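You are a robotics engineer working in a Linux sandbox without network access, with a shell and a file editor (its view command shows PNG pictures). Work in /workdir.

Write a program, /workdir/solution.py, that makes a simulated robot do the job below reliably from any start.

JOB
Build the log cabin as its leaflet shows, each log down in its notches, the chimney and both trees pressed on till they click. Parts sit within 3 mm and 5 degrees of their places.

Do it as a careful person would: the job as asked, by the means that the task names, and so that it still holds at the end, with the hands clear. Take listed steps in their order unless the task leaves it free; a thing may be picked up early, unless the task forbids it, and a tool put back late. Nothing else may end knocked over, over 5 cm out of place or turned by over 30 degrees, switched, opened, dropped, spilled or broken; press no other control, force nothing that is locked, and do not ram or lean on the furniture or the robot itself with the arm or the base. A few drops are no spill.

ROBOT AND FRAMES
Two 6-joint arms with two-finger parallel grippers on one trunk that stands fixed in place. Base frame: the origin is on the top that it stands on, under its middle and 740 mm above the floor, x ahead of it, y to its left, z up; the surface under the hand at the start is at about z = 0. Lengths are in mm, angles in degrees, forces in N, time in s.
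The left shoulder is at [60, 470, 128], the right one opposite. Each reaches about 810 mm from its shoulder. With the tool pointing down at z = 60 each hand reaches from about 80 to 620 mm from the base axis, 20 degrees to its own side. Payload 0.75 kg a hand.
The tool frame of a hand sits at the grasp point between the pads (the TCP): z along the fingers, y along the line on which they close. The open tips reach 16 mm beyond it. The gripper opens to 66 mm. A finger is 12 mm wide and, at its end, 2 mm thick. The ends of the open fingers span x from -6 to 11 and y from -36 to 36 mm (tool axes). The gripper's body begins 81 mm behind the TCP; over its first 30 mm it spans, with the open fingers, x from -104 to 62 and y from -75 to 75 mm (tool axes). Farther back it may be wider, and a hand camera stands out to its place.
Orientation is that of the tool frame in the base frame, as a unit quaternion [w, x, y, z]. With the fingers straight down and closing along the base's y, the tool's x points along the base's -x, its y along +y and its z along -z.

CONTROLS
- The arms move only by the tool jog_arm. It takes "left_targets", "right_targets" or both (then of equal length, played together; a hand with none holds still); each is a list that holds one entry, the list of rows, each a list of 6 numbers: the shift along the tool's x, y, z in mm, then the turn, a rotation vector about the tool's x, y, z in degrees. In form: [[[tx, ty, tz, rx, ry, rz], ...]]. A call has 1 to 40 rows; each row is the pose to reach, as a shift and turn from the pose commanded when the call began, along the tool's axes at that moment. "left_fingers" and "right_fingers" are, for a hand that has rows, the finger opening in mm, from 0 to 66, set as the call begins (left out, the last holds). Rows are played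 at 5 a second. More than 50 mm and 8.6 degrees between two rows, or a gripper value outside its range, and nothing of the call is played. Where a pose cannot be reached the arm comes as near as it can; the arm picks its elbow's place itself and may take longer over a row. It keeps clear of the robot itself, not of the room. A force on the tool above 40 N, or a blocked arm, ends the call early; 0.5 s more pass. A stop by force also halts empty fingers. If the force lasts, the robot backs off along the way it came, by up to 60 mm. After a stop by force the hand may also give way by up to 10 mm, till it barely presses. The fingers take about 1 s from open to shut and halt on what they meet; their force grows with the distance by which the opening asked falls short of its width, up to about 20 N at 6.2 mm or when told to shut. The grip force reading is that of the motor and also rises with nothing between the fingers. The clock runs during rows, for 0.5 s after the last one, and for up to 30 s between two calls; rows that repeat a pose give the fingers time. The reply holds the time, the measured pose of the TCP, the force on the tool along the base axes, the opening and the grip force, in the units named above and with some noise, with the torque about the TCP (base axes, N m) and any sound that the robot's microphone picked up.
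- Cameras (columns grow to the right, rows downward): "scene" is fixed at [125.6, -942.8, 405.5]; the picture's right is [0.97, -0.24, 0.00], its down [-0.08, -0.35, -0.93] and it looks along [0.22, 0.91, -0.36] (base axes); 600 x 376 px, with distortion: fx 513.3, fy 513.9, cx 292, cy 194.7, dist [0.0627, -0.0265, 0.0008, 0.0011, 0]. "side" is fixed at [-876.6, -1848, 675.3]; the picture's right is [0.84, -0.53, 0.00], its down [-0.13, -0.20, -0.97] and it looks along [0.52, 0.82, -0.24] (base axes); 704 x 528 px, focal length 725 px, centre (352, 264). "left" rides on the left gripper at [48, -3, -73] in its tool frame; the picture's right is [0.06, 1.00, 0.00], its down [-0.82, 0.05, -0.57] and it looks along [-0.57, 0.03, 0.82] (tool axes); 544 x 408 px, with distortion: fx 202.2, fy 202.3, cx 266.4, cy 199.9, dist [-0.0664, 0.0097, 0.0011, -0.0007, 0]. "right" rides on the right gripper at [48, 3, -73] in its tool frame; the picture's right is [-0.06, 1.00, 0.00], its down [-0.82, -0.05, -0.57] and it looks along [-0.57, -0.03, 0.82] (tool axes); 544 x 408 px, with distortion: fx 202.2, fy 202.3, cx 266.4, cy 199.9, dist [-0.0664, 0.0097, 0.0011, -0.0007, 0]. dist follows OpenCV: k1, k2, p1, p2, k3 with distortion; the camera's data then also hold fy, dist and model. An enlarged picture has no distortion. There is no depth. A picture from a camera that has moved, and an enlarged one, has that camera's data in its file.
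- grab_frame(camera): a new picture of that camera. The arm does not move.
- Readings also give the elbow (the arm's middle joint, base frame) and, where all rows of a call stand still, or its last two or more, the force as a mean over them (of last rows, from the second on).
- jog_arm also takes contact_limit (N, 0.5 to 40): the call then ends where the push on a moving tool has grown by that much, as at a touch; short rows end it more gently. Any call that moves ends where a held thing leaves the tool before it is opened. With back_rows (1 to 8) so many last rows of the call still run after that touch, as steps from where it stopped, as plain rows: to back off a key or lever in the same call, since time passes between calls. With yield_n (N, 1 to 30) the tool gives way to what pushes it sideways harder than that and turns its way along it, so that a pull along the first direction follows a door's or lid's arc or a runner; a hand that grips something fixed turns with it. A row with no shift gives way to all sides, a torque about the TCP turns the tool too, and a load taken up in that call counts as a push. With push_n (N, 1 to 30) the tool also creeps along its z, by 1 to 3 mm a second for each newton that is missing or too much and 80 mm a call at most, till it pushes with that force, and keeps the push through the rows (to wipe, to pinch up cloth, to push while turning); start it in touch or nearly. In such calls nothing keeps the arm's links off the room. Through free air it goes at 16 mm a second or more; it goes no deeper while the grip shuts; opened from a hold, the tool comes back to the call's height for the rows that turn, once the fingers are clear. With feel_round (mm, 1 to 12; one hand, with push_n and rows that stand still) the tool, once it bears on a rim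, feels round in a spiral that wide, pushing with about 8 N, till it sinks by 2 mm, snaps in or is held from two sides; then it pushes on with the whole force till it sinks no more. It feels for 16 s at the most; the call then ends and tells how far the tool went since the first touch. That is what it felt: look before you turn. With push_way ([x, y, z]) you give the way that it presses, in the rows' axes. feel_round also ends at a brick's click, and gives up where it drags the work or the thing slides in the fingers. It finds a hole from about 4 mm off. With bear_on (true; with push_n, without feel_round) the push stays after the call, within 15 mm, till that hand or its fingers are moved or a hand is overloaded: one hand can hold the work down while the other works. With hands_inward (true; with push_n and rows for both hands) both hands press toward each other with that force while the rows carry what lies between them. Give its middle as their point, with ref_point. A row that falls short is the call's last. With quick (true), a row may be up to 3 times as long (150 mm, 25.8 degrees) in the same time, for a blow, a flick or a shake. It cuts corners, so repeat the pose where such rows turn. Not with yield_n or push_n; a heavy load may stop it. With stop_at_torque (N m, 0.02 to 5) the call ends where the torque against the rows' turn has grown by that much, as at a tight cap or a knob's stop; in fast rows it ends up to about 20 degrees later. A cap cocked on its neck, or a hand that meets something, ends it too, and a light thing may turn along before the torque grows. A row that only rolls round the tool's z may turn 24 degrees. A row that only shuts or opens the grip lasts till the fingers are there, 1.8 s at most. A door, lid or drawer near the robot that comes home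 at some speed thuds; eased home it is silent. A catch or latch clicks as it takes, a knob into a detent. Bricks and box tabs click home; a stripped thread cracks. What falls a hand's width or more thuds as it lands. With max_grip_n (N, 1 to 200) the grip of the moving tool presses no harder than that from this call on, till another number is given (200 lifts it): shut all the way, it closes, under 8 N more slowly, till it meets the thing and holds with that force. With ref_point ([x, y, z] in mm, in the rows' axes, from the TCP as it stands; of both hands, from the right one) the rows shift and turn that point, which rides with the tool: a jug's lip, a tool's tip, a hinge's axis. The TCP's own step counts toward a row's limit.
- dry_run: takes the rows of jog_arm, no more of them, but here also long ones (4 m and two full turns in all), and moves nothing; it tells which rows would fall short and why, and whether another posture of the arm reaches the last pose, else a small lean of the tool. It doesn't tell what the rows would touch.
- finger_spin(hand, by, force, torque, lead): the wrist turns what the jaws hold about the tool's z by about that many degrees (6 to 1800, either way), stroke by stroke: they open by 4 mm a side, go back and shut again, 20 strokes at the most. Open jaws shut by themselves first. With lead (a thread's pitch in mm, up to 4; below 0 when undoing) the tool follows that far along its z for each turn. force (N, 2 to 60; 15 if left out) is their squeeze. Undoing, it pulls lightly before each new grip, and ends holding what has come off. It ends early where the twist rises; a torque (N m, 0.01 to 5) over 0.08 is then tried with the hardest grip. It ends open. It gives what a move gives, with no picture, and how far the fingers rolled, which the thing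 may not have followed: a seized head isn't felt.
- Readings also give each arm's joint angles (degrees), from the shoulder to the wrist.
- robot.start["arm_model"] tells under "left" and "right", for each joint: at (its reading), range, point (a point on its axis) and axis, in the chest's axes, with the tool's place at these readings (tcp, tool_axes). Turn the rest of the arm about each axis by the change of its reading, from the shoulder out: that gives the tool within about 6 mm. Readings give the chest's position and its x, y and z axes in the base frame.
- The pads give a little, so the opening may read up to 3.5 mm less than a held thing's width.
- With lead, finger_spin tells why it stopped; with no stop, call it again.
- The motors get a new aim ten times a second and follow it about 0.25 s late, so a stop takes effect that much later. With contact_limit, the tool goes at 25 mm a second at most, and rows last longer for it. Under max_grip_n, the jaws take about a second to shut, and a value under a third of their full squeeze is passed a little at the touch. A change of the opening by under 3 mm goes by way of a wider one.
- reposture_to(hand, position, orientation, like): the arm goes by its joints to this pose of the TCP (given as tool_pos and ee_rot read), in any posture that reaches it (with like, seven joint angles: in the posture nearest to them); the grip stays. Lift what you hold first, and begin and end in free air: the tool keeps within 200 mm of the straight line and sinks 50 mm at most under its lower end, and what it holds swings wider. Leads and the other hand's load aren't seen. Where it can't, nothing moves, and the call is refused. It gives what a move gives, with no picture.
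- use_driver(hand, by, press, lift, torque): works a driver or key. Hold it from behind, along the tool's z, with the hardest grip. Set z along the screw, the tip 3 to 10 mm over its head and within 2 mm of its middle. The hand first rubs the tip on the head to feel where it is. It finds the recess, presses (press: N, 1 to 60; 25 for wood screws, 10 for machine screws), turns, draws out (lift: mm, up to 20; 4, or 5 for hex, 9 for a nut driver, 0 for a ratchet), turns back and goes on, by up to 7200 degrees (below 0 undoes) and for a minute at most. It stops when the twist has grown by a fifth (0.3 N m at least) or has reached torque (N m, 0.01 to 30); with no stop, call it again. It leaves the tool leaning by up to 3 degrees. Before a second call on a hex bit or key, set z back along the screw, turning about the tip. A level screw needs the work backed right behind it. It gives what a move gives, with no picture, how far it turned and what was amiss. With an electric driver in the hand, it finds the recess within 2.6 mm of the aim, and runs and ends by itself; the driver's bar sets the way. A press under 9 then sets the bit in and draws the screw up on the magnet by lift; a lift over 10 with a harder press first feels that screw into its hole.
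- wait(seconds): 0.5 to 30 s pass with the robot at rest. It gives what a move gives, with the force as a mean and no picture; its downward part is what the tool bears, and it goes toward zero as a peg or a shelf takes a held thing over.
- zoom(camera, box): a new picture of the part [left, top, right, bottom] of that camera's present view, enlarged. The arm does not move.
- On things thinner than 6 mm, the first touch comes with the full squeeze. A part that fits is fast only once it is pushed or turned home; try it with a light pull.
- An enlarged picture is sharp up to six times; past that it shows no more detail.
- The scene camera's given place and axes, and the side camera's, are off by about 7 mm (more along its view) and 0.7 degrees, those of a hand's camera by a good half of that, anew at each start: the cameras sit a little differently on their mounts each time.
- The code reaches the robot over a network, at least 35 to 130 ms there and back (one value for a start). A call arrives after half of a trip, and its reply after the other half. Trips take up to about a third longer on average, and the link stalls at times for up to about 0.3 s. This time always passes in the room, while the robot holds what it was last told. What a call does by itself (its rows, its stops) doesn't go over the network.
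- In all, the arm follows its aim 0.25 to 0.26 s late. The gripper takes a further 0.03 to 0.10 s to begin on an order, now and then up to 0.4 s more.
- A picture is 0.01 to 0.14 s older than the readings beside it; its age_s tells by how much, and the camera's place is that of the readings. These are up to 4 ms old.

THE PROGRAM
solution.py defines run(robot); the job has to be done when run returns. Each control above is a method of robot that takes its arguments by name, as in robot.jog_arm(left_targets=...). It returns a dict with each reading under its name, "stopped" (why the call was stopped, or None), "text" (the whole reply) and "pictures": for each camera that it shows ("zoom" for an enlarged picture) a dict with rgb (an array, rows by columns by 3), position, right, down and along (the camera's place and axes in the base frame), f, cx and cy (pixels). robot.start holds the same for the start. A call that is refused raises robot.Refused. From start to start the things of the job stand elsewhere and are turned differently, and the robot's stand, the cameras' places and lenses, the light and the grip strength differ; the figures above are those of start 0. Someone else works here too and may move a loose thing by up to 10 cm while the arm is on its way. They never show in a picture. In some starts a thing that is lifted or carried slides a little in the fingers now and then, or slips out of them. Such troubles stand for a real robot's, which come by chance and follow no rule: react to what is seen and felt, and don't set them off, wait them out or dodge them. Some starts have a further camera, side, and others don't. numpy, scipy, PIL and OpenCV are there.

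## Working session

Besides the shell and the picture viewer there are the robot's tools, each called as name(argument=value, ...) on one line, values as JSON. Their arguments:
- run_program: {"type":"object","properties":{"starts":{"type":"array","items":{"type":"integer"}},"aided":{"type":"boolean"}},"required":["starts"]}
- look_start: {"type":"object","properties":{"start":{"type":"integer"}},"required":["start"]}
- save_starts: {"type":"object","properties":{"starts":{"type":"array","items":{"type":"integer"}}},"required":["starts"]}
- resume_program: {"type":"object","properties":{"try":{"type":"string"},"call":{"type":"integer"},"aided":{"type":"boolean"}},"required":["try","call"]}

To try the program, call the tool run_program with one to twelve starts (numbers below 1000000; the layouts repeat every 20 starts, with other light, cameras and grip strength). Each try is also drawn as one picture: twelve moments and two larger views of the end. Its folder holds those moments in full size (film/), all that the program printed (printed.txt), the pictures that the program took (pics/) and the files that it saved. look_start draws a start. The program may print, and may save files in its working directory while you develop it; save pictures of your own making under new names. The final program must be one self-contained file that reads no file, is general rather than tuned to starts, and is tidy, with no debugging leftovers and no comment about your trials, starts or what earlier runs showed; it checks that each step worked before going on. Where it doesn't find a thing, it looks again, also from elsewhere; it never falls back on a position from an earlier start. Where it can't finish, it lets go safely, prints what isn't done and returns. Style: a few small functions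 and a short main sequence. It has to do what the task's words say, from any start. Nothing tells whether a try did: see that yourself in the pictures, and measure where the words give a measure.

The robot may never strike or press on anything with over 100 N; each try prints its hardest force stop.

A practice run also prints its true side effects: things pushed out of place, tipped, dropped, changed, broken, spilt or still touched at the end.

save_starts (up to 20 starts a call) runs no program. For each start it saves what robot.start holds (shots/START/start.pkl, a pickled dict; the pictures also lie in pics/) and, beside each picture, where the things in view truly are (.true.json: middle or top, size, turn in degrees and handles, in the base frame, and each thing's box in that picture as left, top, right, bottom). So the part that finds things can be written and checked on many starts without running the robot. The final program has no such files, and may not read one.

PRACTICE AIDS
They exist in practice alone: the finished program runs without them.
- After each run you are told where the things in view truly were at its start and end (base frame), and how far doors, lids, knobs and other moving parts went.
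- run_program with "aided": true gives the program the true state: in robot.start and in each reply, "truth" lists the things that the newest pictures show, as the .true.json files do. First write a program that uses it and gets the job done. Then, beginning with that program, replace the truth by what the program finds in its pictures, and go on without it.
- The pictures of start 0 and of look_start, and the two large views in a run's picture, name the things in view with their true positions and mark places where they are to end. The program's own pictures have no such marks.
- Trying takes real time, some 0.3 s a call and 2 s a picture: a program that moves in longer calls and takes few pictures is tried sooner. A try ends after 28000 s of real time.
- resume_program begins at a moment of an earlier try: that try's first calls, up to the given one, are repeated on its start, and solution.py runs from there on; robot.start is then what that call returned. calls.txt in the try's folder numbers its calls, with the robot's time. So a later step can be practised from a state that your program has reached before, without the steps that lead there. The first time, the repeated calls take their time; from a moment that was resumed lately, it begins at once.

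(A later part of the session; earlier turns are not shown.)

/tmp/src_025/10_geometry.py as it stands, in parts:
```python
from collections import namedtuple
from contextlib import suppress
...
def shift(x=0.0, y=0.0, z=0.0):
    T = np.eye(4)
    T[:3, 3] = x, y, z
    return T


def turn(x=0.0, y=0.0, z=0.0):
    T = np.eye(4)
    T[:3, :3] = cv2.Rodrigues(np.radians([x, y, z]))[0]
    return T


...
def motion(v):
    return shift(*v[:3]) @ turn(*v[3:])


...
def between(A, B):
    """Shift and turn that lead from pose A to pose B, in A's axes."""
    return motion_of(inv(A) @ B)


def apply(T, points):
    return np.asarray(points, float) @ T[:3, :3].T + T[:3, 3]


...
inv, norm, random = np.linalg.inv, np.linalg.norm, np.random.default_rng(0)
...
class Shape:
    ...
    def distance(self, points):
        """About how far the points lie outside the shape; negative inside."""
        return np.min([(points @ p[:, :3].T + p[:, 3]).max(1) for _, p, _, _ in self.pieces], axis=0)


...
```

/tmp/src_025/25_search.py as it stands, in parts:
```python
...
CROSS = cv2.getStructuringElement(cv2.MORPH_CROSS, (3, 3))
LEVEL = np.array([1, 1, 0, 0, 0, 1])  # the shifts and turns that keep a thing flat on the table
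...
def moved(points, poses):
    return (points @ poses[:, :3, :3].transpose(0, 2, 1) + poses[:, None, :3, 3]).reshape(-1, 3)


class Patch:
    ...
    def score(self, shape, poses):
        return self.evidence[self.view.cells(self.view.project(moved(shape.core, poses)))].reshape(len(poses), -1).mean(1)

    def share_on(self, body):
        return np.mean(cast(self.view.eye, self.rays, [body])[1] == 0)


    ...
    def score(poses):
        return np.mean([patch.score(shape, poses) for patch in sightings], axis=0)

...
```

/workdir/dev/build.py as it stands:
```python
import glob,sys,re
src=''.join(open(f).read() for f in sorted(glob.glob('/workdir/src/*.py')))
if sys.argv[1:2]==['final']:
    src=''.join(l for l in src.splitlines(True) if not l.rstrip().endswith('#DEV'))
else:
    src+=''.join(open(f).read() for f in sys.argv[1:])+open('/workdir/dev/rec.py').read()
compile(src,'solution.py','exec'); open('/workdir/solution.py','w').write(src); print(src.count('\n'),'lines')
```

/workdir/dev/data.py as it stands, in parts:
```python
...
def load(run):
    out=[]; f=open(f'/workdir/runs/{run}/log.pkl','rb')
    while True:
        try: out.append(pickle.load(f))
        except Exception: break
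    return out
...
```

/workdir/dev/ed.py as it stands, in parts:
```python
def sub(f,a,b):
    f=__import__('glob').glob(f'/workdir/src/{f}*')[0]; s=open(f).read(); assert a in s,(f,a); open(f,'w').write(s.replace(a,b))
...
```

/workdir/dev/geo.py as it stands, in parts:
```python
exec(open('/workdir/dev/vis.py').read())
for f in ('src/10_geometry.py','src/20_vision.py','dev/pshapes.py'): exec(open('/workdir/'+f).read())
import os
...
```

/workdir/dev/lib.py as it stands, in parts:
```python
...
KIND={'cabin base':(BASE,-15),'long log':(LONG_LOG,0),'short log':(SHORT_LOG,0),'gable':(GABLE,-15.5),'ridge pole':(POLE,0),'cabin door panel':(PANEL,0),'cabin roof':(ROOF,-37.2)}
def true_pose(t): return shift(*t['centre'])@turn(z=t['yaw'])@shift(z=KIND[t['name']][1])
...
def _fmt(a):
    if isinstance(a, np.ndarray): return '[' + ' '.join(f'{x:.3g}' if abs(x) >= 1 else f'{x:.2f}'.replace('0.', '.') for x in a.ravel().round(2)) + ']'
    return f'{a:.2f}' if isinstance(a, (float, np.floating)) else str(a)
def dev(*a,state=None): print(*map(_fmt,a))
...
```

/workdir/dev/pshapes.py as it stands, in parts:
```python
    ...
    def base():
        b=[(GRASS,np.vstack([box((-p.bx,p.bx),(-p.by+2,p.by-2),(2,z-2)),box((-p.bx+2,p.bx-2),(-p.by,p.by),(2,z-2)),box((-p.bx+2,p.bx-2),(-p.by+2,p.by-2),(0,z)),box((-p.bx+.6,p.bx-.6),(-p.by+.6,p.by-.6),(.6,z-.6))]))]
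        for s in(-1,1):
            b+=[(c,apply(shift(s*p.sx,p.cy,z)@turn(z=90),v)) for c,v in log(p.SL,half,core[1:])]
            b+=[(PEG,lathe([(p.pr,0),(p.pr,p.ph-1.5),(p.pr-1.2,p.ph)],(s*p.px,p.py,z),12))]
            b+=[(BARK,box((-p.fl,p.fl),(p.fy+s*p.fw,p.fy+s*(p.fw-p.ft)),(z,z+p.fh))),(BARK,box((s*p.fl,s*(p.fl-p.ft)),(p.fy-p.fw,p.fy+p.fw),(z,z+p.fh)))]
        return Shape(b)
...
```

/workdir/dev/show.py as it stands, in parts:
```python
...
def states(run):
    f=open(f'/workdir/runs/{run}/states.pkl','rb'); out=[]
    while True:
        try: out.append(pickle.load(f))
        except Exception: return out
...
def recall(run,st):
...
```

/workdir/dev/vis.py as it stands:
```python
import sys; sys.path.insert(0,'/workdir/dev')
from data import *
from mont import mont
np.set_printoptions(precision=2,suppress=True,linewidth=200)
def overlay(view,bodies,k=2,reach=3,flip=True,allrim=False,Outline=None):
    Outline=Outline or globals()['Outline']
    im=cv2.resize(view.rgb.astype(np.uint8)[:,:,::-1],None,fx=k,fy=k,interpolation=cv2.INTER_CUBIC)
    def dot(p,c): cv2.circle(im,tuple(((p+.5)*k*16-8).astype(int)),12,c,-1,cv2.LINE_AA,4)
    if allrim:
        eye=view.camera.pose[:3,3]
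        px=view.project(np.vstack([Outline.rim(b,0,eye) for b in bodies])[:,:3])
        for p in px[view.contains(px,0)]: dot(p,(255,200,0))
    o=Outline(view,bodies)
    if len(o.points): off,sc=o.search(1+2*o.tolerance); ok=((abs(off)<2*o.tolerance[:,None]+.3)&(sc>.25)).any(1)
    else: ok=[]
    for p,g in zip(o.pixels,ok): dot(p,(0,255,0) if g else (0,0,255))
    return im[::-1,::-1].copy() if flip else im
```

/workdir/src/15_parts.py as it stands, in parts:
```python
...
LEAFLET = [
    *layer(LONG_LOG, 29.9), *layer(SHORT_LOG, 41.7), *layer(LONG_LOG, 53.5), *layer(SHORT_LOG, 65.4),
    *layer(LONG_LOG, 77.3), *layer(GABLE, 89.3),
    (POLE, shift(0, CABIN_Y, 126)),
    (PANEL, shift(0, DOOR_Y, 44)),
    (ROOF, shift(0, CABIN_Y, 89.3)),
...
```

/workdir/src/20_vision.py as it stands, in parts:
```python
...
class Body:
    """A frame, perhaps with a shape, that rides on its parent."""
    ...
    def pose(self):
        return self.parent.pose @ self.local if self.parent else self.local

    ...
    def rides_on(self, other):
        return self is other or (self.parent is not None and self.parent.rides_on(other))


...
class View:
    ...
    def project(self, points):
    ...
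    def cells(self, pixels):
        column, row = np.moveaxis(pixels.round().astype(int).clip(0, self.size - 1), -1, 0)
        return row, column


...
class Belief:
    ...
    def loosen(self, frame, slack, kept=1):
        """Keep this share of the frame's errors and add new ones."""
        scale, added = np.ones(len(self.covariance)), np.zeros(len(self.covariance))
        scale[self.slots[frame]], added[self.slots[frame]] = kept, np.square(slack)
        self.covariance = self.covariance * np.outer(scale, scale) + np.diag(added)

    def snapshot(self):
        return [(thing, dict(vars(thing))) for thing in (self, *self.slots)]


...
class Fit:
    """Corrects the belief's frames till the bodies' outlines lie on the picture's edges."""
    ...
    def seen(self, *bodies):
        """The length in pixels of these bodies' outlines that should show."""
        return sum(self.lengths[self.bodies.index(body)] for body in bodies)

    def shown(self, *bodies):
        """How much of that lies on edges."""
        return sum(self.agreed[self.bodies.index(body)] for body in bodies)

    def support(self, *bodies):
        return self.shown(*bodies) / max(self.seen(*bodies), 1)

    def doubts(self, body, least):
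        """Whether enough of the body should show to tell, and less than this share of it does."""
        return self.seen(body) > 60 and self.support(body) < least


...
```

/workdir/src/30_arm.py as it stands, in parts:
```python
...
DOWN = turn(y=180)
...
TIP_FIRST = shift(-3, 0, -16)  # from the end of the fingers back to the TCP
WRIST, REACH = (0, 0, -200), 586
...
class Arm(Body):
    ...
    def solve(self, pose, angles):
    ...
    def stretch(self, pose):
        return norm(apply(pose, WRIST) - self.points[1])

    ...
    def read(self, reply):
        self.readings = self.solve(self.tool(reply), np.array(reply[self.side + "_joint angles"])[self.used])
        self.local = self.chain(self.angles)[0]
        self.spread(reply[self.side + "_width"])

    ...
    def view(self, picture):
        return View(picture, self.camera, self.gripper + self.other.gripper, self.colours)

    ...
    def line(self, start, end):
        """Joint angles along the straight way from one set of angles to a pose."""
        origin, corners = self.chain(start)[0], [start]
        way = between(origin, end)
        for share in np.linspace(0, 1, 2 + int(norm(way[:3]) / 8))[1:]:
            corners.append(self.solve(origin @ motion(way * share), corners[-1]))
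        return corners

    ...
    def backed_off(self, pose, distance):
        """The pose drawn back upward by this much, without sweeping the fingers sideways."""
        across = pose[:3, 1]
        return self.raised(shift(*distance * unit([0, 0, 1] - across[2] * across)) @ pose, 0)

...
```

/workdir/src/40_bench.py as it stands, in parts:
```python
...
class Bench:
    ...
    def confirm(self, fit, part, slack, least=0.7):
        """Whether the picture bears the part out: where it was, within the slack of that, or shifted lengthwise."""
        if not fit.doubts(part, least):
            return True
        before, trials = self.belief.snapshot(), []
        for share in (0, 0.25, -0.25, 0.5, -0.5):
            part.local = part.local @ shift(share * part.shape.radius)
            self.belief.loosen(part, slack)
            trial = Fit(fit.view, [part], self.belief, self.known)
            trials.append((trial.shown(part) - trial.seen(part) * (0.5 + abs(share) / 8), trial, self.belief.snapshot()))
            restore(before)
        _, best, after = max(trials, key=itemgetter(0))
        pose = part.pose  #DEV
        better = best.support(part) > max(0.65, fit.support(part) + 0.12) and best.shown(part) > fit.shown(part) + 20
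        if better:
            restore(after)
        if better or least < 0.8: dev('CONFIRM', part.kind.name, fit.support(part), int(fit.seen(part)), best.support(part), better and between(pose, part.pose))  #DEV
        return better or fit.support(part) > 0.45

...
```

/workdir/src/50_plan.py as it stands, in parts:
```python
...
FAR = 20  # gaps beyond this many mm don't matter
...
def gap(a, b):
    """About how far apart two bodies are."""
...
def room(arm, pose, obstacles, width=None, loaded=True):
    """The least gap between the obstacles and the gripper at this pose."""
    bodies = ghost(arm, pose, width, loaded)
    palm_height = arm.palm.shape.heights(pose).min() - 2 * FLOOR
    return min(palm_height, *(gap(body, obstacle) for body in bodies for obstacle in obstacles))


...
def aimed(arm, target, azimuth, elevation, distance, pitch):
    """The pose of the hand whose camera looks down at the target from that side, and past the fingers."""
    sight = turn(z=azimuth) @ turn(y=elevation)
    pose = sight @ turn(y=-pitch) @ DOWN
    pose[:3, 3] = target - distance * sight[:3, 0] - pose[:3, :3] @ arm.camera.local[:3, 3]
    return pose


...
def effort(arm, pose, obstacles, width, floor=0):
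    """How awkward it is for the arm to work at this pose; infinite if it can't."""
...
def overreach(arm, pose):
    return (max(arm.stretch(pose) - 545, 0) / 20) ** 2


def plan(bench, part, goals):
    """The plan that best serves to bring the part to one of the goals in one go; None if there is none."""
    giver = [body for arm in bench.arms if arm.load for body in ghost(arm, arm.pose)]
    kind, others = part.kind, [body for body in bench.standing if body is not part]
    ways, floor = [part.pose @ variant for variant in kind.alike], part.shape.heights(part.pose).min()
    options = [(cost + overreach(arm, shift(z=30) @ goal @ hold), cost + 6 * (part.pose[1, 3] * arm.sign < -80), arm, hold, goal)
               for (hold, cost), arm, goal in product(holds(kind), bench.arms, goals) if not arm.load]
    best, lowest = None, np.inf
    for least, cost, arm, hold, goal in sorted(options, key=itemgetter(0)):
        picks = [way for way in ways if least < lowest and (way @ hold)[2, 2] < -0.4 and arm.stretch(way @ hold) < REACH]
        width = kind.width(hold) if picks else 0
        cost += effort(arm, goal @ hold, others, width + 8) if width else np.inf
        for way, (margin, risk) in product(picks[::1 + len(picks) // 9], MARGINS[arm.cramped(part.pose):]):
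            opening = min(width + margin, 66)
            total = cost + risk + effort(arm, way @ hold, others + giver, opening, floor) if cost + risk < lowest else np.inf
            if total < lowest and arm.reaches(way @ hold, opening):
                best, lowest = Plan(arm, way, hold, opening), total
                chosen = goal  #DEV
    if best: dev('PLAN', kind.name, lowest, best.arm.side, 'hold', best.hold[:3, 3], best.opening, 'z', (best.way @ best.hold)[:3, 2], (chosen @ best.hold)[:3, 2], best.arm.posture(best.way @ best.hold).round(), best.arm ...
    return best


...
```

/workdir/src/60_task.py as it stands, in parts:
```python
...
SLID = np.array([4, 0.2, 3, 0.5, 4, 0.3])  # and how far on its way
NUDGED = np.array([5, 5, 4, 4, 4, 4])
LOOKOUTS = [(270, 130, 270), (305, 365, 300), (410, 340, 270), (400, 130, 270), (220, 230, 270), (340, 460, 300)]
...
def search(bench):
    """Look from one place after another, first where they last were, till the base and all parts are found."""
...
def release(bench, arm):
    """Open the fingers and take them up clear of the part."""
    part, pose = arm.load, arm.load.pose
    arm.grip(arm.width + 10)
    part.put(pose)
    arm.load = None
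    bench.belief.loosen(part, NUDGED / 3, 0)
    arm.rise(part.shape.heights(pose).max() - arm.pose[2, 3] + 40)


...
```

View /tmp/m.png

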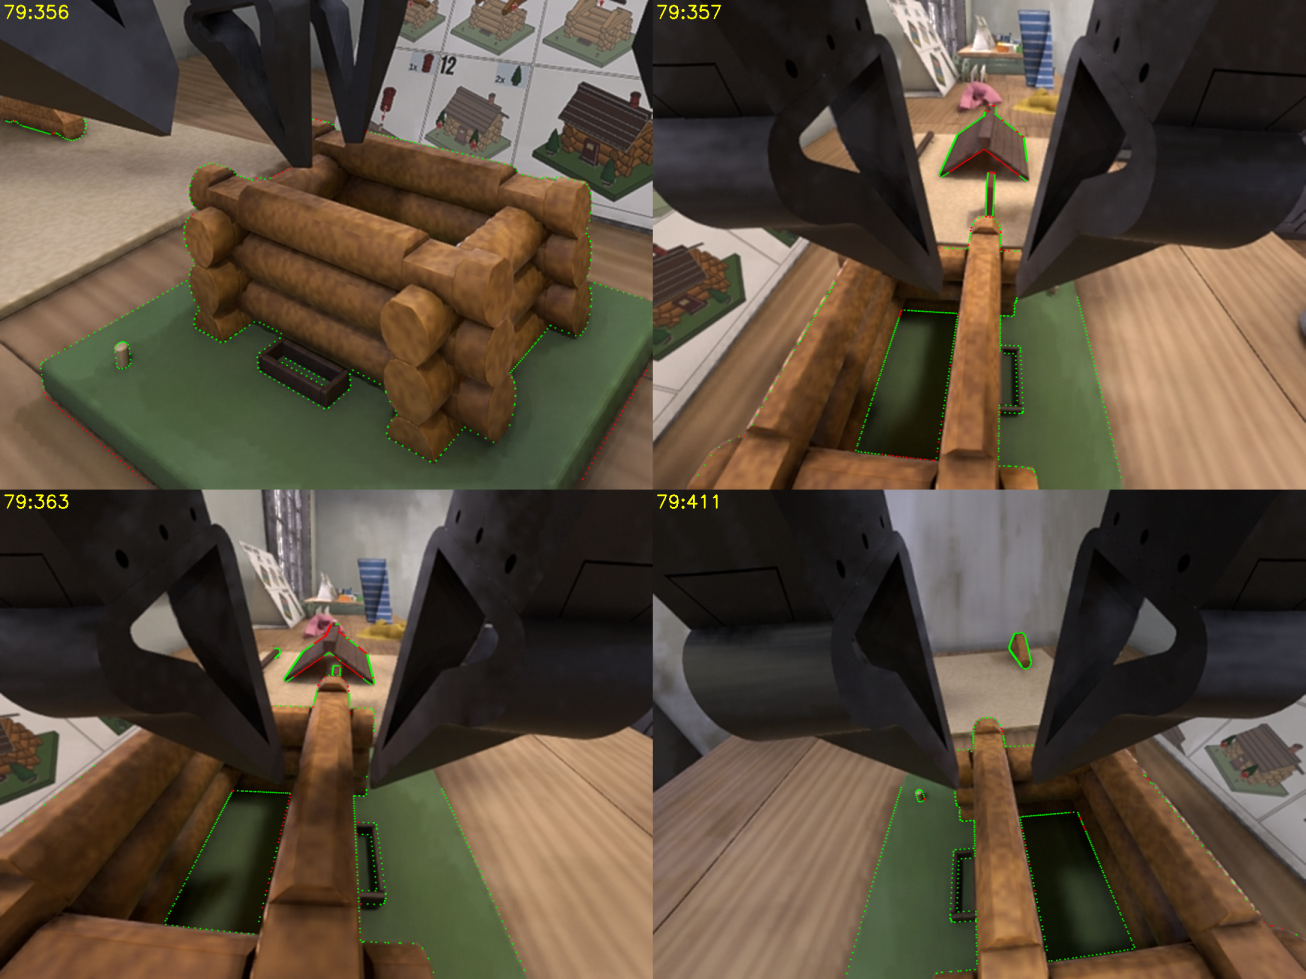

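```bash
cd /workdir && export OMP_NUM_THREADS=1 && cat > dev/pred.py <<'E'
exec(open('/workdir/dev/lib.py').read())
import re
vec=lambda l:np.array([float(x) for x in re.search(r'\[(.*?)\]',l).group(1).split()])
rows=[]
for d in sorted(sum([glob.glob(f'/workdir/runs/{r}*') for r in sys.argv[1:]],[])):
    run=d.split('/')[-1]; L=open(d+'/dev.txt').readlines(); R=load(run); down=None
    for l in L:
        w=l.split()
        if w[2]=='DOWN': down=vec(l)
        if w[2]=='PLACED':
            name=l.split('PLACED ')[1].split(' [')[0]; n=int(w[0]); est=vec(l); got={}
            for c in range(n-3,n+1):
                T=[t for t in R[c][2].get('truth') or [] if 'centre' in t and t['name'] in KIND]
                for t in T:
                    if t['name']=='cabin base': B=true_pose(t)
                for t in T:
                    for i,(kind,place) in enumerate(LEAFLET):
                        e=(inv(B@place)@true_pose(t))[:3,3]
                        if KIND[t['name']][0] is kind and kind.name==name and norm(e)<5: got[i]=e
            if got: i=max(got); rows.append((i,*got[i][:2],*down[:2],*est[:2],n)); 
rows=np.array(rows); np.save('/tmp/pred.npy',rows)
for i in range(15):
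    r=rows[rows[:,0]==i]; t,dn,pl=r[:,1:3],r[:,3:5],r[:,5:7]
    rms=lambda a:_fmt(np.sqrt((a**2).mean(0)))
    print(i,LEAFLET[i][0].name,len(r),'true',rms(t),'down-true',rms(dn-t),'placed-true',rms(pl-t),'mix',rms((pl+dn)/2-t),'pl-dn',rms(pl-dn),'max',_fmt(abs(pl-t).max(0)),_fmt(abs(dn-t).max(0)))
E
python3 dev/pred.py 025 026 027 028
```

```text
0 long log 28 true [.80 .85] down-true [.62 .54] placed-true [.63 .52] mix [.61 .52] pl-dn [.28 .20] max [1.28 1.13] [1.24 1.1]
1 long log 28 true [.75 .69] down-true [.66 .50] placed-true [.56 .49] mix [.60 .47] pl-dn [.20 .31] max [1.12 .91] [1.49 1]
2 short log 28 true [.74 .67] down-true [.48 .48] placed-true [.41 .51] mix [.41 .48] pl-dn [.34 .21] max [1.08 1.09] [1.17 1.13]
3 short log 28 true [.65 .76] down-true [.76 .64] placed-true [.64 .51] mix [.67 .56] pl-dn [.42 .26] max [1.47 1.04] [1.81 1.39]
4 long log 28 true [.85 .66] down-true [.79 .64] placed-true [.77 .55] mix [.77 .58] pl-dn [.29 .29] max [1.53 1.28] [1.88 1.52]
5 long log 28 true [1.11 .59] down-true [1.28 .52] placed-true [1.44 .64] mix [1.32 .56] pl-dn [.68 .32] max [3.22 1.41] [3.08 1.33]
6 short log 28 true [.73 .72] down-true [.58 .46] placed-true [.53 .46] mix [.53 .45] pl-dn [.33 .23] max [1.28 1.02] [1.72 1.11]
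7 short log 27 true [.65 .77] down-true [.66 .59] placed-true [.50 .56] mix [.53 .56] pl-dn [.50 .26] max [1.15 1.09] [1.49 1.4]
8 long log 27 true [.70 .64] down-true [.65 .48] placed-true [.72 .45] mix [.67 .44] pl-dn [.32 .31] max [1.35 .91] [1.3 .93]
9 long log 29 true [.95 .72] down-true [.79 .44] placed-true [1.25 .73] mix [.95 .53] pl-dn [.89 .59] max [3.42 1.62] [1.61 .93]
10 gable 27 true [.84 .84] down-true [.61 .47] placed-true [.59 .45] mix [.57 .43] pl-dn [.34 .30] max [1.11 .95] [1.05 1.34]
11 gable 27 true [.90 .82] down-true [.79 .63] placed-true [.68 .55] mix [.71 .56] pl-dn [.42 .36] max [2.25 1.35] [2.77 1.31]
12 ridge pole 27 true [.81 1] down-true [.51 .61] placed-true [.39 .58] mix [.41 .58] pl-dn [.38 .27] max [.91 1.07] [1.37 1.79]
13 door 27 true [.62 .58] down-true [.70 .75] placed-true [.50 .53] mix [.58 .60] pl-dn [.34 .51] max [1.04 1.17] [1.51 2.09]
14 roof 27 true [.85 .88] down-true [.99 1.08] placed-true [.84 1.11] mix [.91 1.06] pl-dn [.30 .51] max [1.31 2.06] [1.76 2.44]
```

```bash
cd /workdir && export OMP_NUM_THREADS=1 && cp -r src /workdir/dev/src_028 && cat dev/ed.py && python3 - <<'E'
exec(open('dev/ed.py').read())
sub('30',"corners.append(self.solve(origin @ motion(way * share), corners[-1]))","corners.append(self.solve(origin @ motion(way * share), corners[-1]).clip(*stops))")
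sub('30',"        way = between(origin, end)\n","        way, stops = between(origin, end), (self.limits + [2, -2]).T + self.bias.sum(0)\n")
sub('30','"""Joint angles along the straight way from one set of angles to a pose."""','"""Joint angles along the straight way from one set of angles to a pose, as far as the joints can turn."""')
sub('60',"bench.belief.loosen(part, NUDGED / 3, 0)","bench.belief.loosen(part, LET_GO, 0)")
sub('60',"NUDGED = np.array","LET_GO = np.array([0.7, 0.7, 1.3, 1.3, 1.3, 0.7])  # and as they open\nNUDGED = np.array")
sub('40',"""        before, trials = self.belief.snapshot(), []
        for share in (0, 0.25, -0.25, 0.5, -0.5):
""","""        before, trials = self.belief.snapshot(), []
        farthest, gain = (1, 0) if part in self.loose else (0.5, 20)
        for share in np.arange(-farthest, farthest + 0.1, 0.25):
""")
sub('40',"best.shown(part) > fit.shown(part) + 20","best.shown(part) > fit.shown(part) + gain")
E
cat > dev/tconf.py <<'E'
import sys; args=sys.argv[1:]; sys.argv=['x']
exec(open('/workdir/dev/show.py').read())
dev=lambda *a,**k:None
for d in sorted(sum([glob.glob(f'/workdir/runs/{r}*') for r in args],[])):
    run=d.split('/')[-1]; L=[l.split() for l in open(d+'/dev.txt')]; S={s['n']:s for s in states(run)}; want=None; cnt=0
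    for l in L:
        if l[2]=='PLAN': want=l[3]
        if l[2]=='look' and want:
            b,views,_=recall(run,S[int(l[0])]); arm=b.arms[l[3]=='right']
            ps=[p for p in b.loose if p.kind.name.startswith(want)]; want=None
            if not ps: continue
            p=min(ps,key=lambda p:norm((p.pose-arm.pose)[:2,3]))
            fit=Fit(views[-1],b.known,b.belief); pose=p.pose; s=fit.support(p)
            if fit.doubts(p,0.85):
                cnt+=1; t=time.time(); ok=b.confirm(fit,p,NUDGED*LEVEL,0.85)
                if abs(pose-p.pose).max()>0.1 or not ok: print(run,l[0],p.kind.name,f'{s:.2f}',ok,_fmt(between(pose,p.pose)),f'{time.time()-t:.1f}s')
    print(run,'doubts',cnt)
E
(python3 dev/tconf.py 028 > /tmp/a.txt 2>&1 & python3 dev/tconf.py 026 > /tmp/b.txt 2>&1; wait); cat /tmp/a.txt /tmp/b.txt
```

```text
def sub(f,a,b):
    f=__import__('glob').glob(f'/workdir/src/{f}*')[0]; s=open(f).read(); assert a in s,(f,a); open(f,'w').write(s.replace(a,b))
def cut(f,a,b,new):
    f=__import__('glob').glob(f'/workdir/src/{f}*')[0]; s=open(f).read(); i=s.index(a); j=s.index(b,i) if b else len(s); open(f,'w').write(s[:i]+new+s[j:])
028_start41 doubts 0
028_start42 doubts 0
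028_start43 doubts 1
028_start49 doubts 0
028_start50 doubts 1
028_start52 doubts 0
028_start53 290 long log 0.67 True [-65.7 .14 -.17 -.00 .00 -.02] 0.3s
028_start53 doubts 2
028_start54 doubts 0
028_start55 doubts 1
028_start79 doubts 3
026_start14 doubts 1
026_start15 doubts 1
026_start16 doubts 0
026_start17 doubts 0
026_start18 doubts 0
026_start19 doubts 2
026_start22 doubts 0
026_start24 doubts 0
026_start25 doubts 2
026_start26 doubts 0
026_start40 doubts 1
026_start51 doubts 0
```

```bash
cd /workdir && export OMP_NUM_THREADS=1 && python3 dev/build.py final && cat > dev/lint.py <<'E'
import ast,re,collections
s=open('/workdir/solution.py').read(); t=ast.parse(s)
words=collections.Counter(re.findall(r'[A-Za-z_]\w*',re.sub(r'#.*|""".*?"""','',s,flags=0)))
for n in ast.walk(t):
    names=[]
    if isinstance(n,(ast.FunctionDef,ast.ClassDef)): names=[n.name]
    if isinstance(n,ast.alias): names=[n.asname or n.name]
    if isinstance(n,ast.Name) and isinstance(n.ctx,ast.Store): names=[n.id]
    if isinstance(n,ast.Attribute) and isinstance(n.ctx,ast.Store):
        if not any(isinstance(m,ast.Attribute) and m.attr==n.attr and isinstance(m.ctx,ast.Load) for m in ast.walk(t)): print('attr never read',n.attr)
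    for x in names:
        if words[x]<2: print('unused',x)
    if isinstance(n,ast.FunctionDef):
        st={m.id for m in ast.walk(n) if isinstance(m,ast.Name) and isinstance(m.ctx,ast.Store)}|{a.arg for a in n.args.args}
        ld={m.id for m in ast.walk(n) if isinstance(m,ast.Name) and isinstance(m.ctx,ast.Load)}
        for x in st-ld-{'_','self'}: print('local unused',n.name,x)
        if n.end_lineno-n.lineno>24: print('long fn',n.name,n.end_lineno-n.lineno)
print([ (i+1,len(l)) for i,l in enumerate(s.splitlines()) if len(l)>120])
print([l for l in s.splitlines() if re.search(r'\bdev\b|DEV|truth|open\(',l)])
print(sum(isinstance(n,ast.FunctionDef) for n in ast.walk(t)),'functions')
E
python3 dev/lint.py; awk 'length>120' solution.py
```

```text
1643 lines
local unused patches count
unused run
long fn __init__ 25
long fn refine 27
unused BOARD
[(422, 121), (510, 123), (619, 122), (637, 124), (800, 129), (846, 132), (980, 126), (1027, 121), (1051, 121), (1072, 122), (1122, 122), (1179, 129), (1218, 122), (1233, 129), (1237, 121), (1242, 125), (1261, 124), (1293, 121), (1298, 127), (1299, 126)]
[]
182 functions
                & (met < len(known)).all(0) & (depth[2] > norm(points - eye, axis=1) - 3) & (norm(change, axis=1) > 1.5))
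            carried = np.array([body.rides_on(frame) for body in self.bodies], float) - outline.view.camera.rides_on(frame)
        return self.evidence[self.view.cells(self.view.project(moved(shape.core, poses)))].reshape(len(poses), -1).mean(1)
        count, labels, stats, _ = cv2.connectedComponentsWithStats(cv2.morphologyEx(np.uint8(fresh), cv2.MORPH_OPEN, CROSS))
        half = wide.size / wide.size[0] * np.clip(wide.K[0, 0] * (margin + body.shape.radius) / norm(target - wide.eye), 50, 240)
        self.clicked |= any(line.startswith("heard") and ("snap" in line or "click" in line) for line in reply["text"].splitlines())
        return [part for part in [self.base] + self.parts if part.found and (self.base.found or not part.rides_on(self.base))]
            trials.append((trial.shown(part) - trial.seen(part) * (0.5 + abs(share) / 8), trial, self.belief.snapshot()))
        return [part for part in parts if patch.score(part.shape, part.pose[None]) > -0.1 and patch.share_on(part) > 0.5]
        """Take note of the best guess if it is good enough. With one view it is taken to stand as the kit is laid out."""
    return min(FAR, a.shape.distance(apply(T, b.shape.cloud)).min(), b.shape.distance(apply(inv(T), a.shape.cloud)).min())
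    poses = [aimed(arm, target, *way, 320, 80) for way in product(np.arange(-135, 120, 30) + 30 * random.random(), (50, 65, 80))]
    free = min(tips - floor + 4, room(arm, pose, obstacles, width), room(arm, arm.backed_off(pose, 30), obstacles, width))
    options = [(cost + overreach(arm, shift(z=30) @ goal @ hold), cost + 6 * (part.pose[1, 3] * arm.sign < -80), arm, hold, goal)
        picks = [way for way in ways if least < lowest and (way @ hold)[2, 2] < -0.4 and arm.stretch(way @ hold) < REACH]
            total = cost + risk + effort(arm, way @ hold, others + giver, opening, floor) if cost + risk < lowest else np.inf
    """Poses just above free ground elsewhere, in front of the base or at the part's home: upright ones, and fallen ones."""
        if all(gap(Body(part.shape, steps[s] @ part.pose), body) > -2 - s / 10 for s in (12, 36, 60) for body in others):
                start = next((steps[s] @ hand for s in range(-8, -101, -4) if room(arm, steps[s] @ hand, [part], 4) > 3), hand)
                yield cost + sum(effort(arm, steps[s] @ start, others, 4) for s in (0, 32, 60)), arm, start, steps[60] @ start
```

```bash
cd /workdir && export OMP_NUM_THREADS=1 && python3 - <<'E'
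exec(open('dev/ed.py').read())
sub('20',"""                & (met < len(known)).all(0) & (depth[2] > norm(points - eye, axis=1) - 3) & (norm(change, axis=1) > 1.5))
""","""                & (met < len(known)).all(0) & (depth[2] > norm(points - eye, axis=1) - 3)
                & (norm(change, axis=1) > 1.5))
""")
sub('20',"""            carried = np.array([body.rides_on(frame) for body in self.bodies], float) - outline.view.camera.rides_on(frame)
""","""            carried = np.array([body.rides_on(frame) - self.view.camera.rides_on(frame) for body in self.bodies])
""")
sub('25',"""        return self.evidence[self.view.cells(self.view.project(moved(shape.core, poses)))].reshape(len(poses), -1).mean(1)
""","""        cells = self.view.cells(self.view.project(moved(shape.core, poses)))
        return self.evidence[cells].reshape(len(poses), -1).mean(1)
""")
sub('25',"""        count, labels, stats, _ = cv2.connectedComponentsWithStats(cv2.morphologyEx(np.uint8(fresh), cv2.MORPH_OPEN, CROSS))
""","""        opened = cv2.morphologyEx(np.uint8(fresh), cv2.MORPH_OPEN, CROSS)
        _, labels, stats, _ = cv2.connectedComponentsWithStats(opened)
""")
sub('30',"""        half = wide.size / wide.size[0] * np.clip(wide.K[0, 0] * (margin + body.shape.radius) / norm(target - wide.eye), 50, 240)
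""","""        radius = wide.K[0, 0] * (margin + body.shape.radius) / norm(target - wide.eye)
        half = wide.size / wide.size[0] * np.clip(radius, 50, 240)
""")
sub('30',"""        self.clicked |= any(line.startswith("heard") and ("snap" in line or "click" in line) for line in reply["text"].splitlines())
""","""        self.clicked |= bool(re.search("^heard.*(snap|click)", reply["text"], re.MULTILINE))
""")
sub('10',"from collections import namedtuple","import re\nfrom collections import namedtuple")
sub('40',"""        return [part for part in [self.base] + self.parts if part.found and (self.base.found or not part.rides_on(self.base))]
""","""        return [part for part in [self.base] + self.parts
                if part.found and (self.base.found or not part.rides_on(self.base))]
""")
sub('40',"""            trials.append((trial.shown(part) - trial.seen(part) * (0.5 + abs(share) / 8), trial, self.belief.snapshot()))
""","""            merit = trial.shown(part) - trial.seen(part) * (0.5 + abs(share) / 8)
            trials.append((merit, trial, self.belief.snapshot()))
""")
sub('40',"""        return [part for part in parts if patch.score(part.shape, part.pose[None]) > -0.1 and patch.share_on(part) > 0.5]
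""","""        return [part for part in parts
                if patch.score(part.shape, part.pose[None]) > -0.1 and patch.share_on(part) > 0.5]
""")
sub('40','''"""Take note of the best guess if it is good enough. With one view it is taken to stand as the kit is laid out."""''','''"""Take note of the best guess if it is good enough. With one view it is taken to stand upright."""''')
sub('50',"""    return min(FAR, a.shape.distance(apply(T, b.shape.cloud)).min(), b.shape.distance(apply(inv(T), a.shape.cloud)).min())
""","""    distances = a.shape.distance(apply(T, b.shape.cloud)), b.shape.distance(apply(inv(T), a.shape.cloud))
    return min(FAR, *map(np.min, distances))
""")
sub('50',"""    poses = [aimed(arm, target, *way, 320, 80) for way in product(np.arange(-135, 120, 30) + 30 * random.random(), (50, 65, 80))]
""","""    azimuths = np.arange(-135, 120, 30) + 30 * random.random()
    poses = [aimed(arm, target, *way, 320, 80) for way in product(azimuths, (50, 65, 80))]
""")
sub('50',"""    free = min(tips - floor + 4, room(arm, pose, obstacles, width), room(arm, arm.backed_off(pose, 30), obstacles, width))
""","""    free = min(tips - floor + 4, *(room(arm, at, obstacles, width) for at in (pose, arm.backed_off(pose, 30))))
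""")
sub('50',"""    options = [(cost + overreach(arm, shift(z=30) @ goal @ hold), cost + 6 * (part.pose[1, 3] * arm.sign < -80), arm, hold, goal)
""","""    reaching_across = {arm: 6 * (part.pose[1, 3] * arm.sign < -80) for arm in bench.arms}
    options = [(cost + overreach(arm, shift(z=30) @ goal @ hold), cost + reaching_across[arm], arm, hold, goal)
""")
sub('50',"""        picks = [way for way in ways if least < lowest and (way @ hold)[2, 2] < -0.4 and arm.stretch(way @ hold) < REACH]
""","""        if least >= lowest:
            break
        picks = [way for way in ways if (way @ hold)[2, 2] < -0.4 and arm.stretch(way @ hold) < REACH]
""")
sub('50',"""            opening = min(width + margin, 66)
            total = cost + risk + effort(arm, way @ hold, others + giver, opening, floor) if cost + risk < lowest else np.inf
""","""            opening, total = min(width + margin, 66), cost + risk
            total += effort(arm, way @ hold, others + giver, opening, floor) if total < lowest else 0
""")
sub('50','''"""Poses just above free ground elsewhere, in front of the base or at the part's home: upright ones, and fallen ones."""''','''"""Poses just above free ground in front of the base or at the part's home: upright ones, and fallen ones."""''')
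sub('50',"""        if all(gap(Body(part.shape, steps[s] @ part.pose), body) > -2 - s / 10 for s in (12, 36, 60) for body in others):
            x, y, _ = apply(inv(bench.base.pose) @ steps[60], middle)
            cost = np.hypot(x, y) + 150 * abs(np.arctan2(x, -y)) + angle % 90
            for arm, roll, lean in product(bench.arms, range(0, 360, 90), (0, 25, -25)):
                hand = shift(*middle[:2], height) @ way @ turn(z=roll) @ turn(y=lean) @ DOWN @ TIP_FIRST
                start = next((steps[s] @ hand for s in range(-8, -101, -4) if room(arm, steps[s] @ hand, [part], 4) > 3), hand)
                yield cost + sum(effort(arm, steps[s] @ start, others, 4) for s in (0, 32, 60)), arm, start, steps[60] @ start
""","""        pushed = {s: Body(part.shape, steps[s] @ part.pose) for s in (12, 36, 60)}
        if any(gap(pushed[s], body) <= -2 - s / 10 for s, body in product(pushed, others)):
            continue
        x, y, _ = apply(inv(bench.base.pose) @ steps[60], middle)
        cost = np.hypot(x, y) + 150 * abs(np.arctan2(x, -y)) + angle % 90
        for arm, roll, lean in product(bench.arms, range(0, 360, 90), (0, 25, -25)):
            hand = shift(*middle[:2], height) @ way @ turn(z=roll) @ turn(y=lean) @ DOWN @ TIP_FIRST
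            behind = (steps[s] @ hand for s in range(-8, -101, -4))
            start = next((pose for pose in behind if room(arm, pose, [part], 4) > 3), hand)
            strain = sum(effort(arm, steps[s] @ start, others, 4) for s in (0, 32, 60))
            yield cost + strain, arm, start, steps[60] @ start
""")
s=open('src/10_geometry.py').read()
open('src/10_geometry.py','w').write('''"""Builds the log cabin in the order of its leaflet.

The parts are found and measured by fitting models of them to the pictures of the hand cameras; the same fits
correct the arms' readings. One hand brings each part over its place while the other watches from the side.
A part that has moved, slipped or fallen, or that does not sit right, is looked for and taken anew.
"""
'''+s)
E
python3 dev/build.py final; python3 dev/lint.py
```

```text
1666 lines
unused run
long fn __init__ 25
long fn refine 27
unused BOARD
[]
[]
182 functions
```

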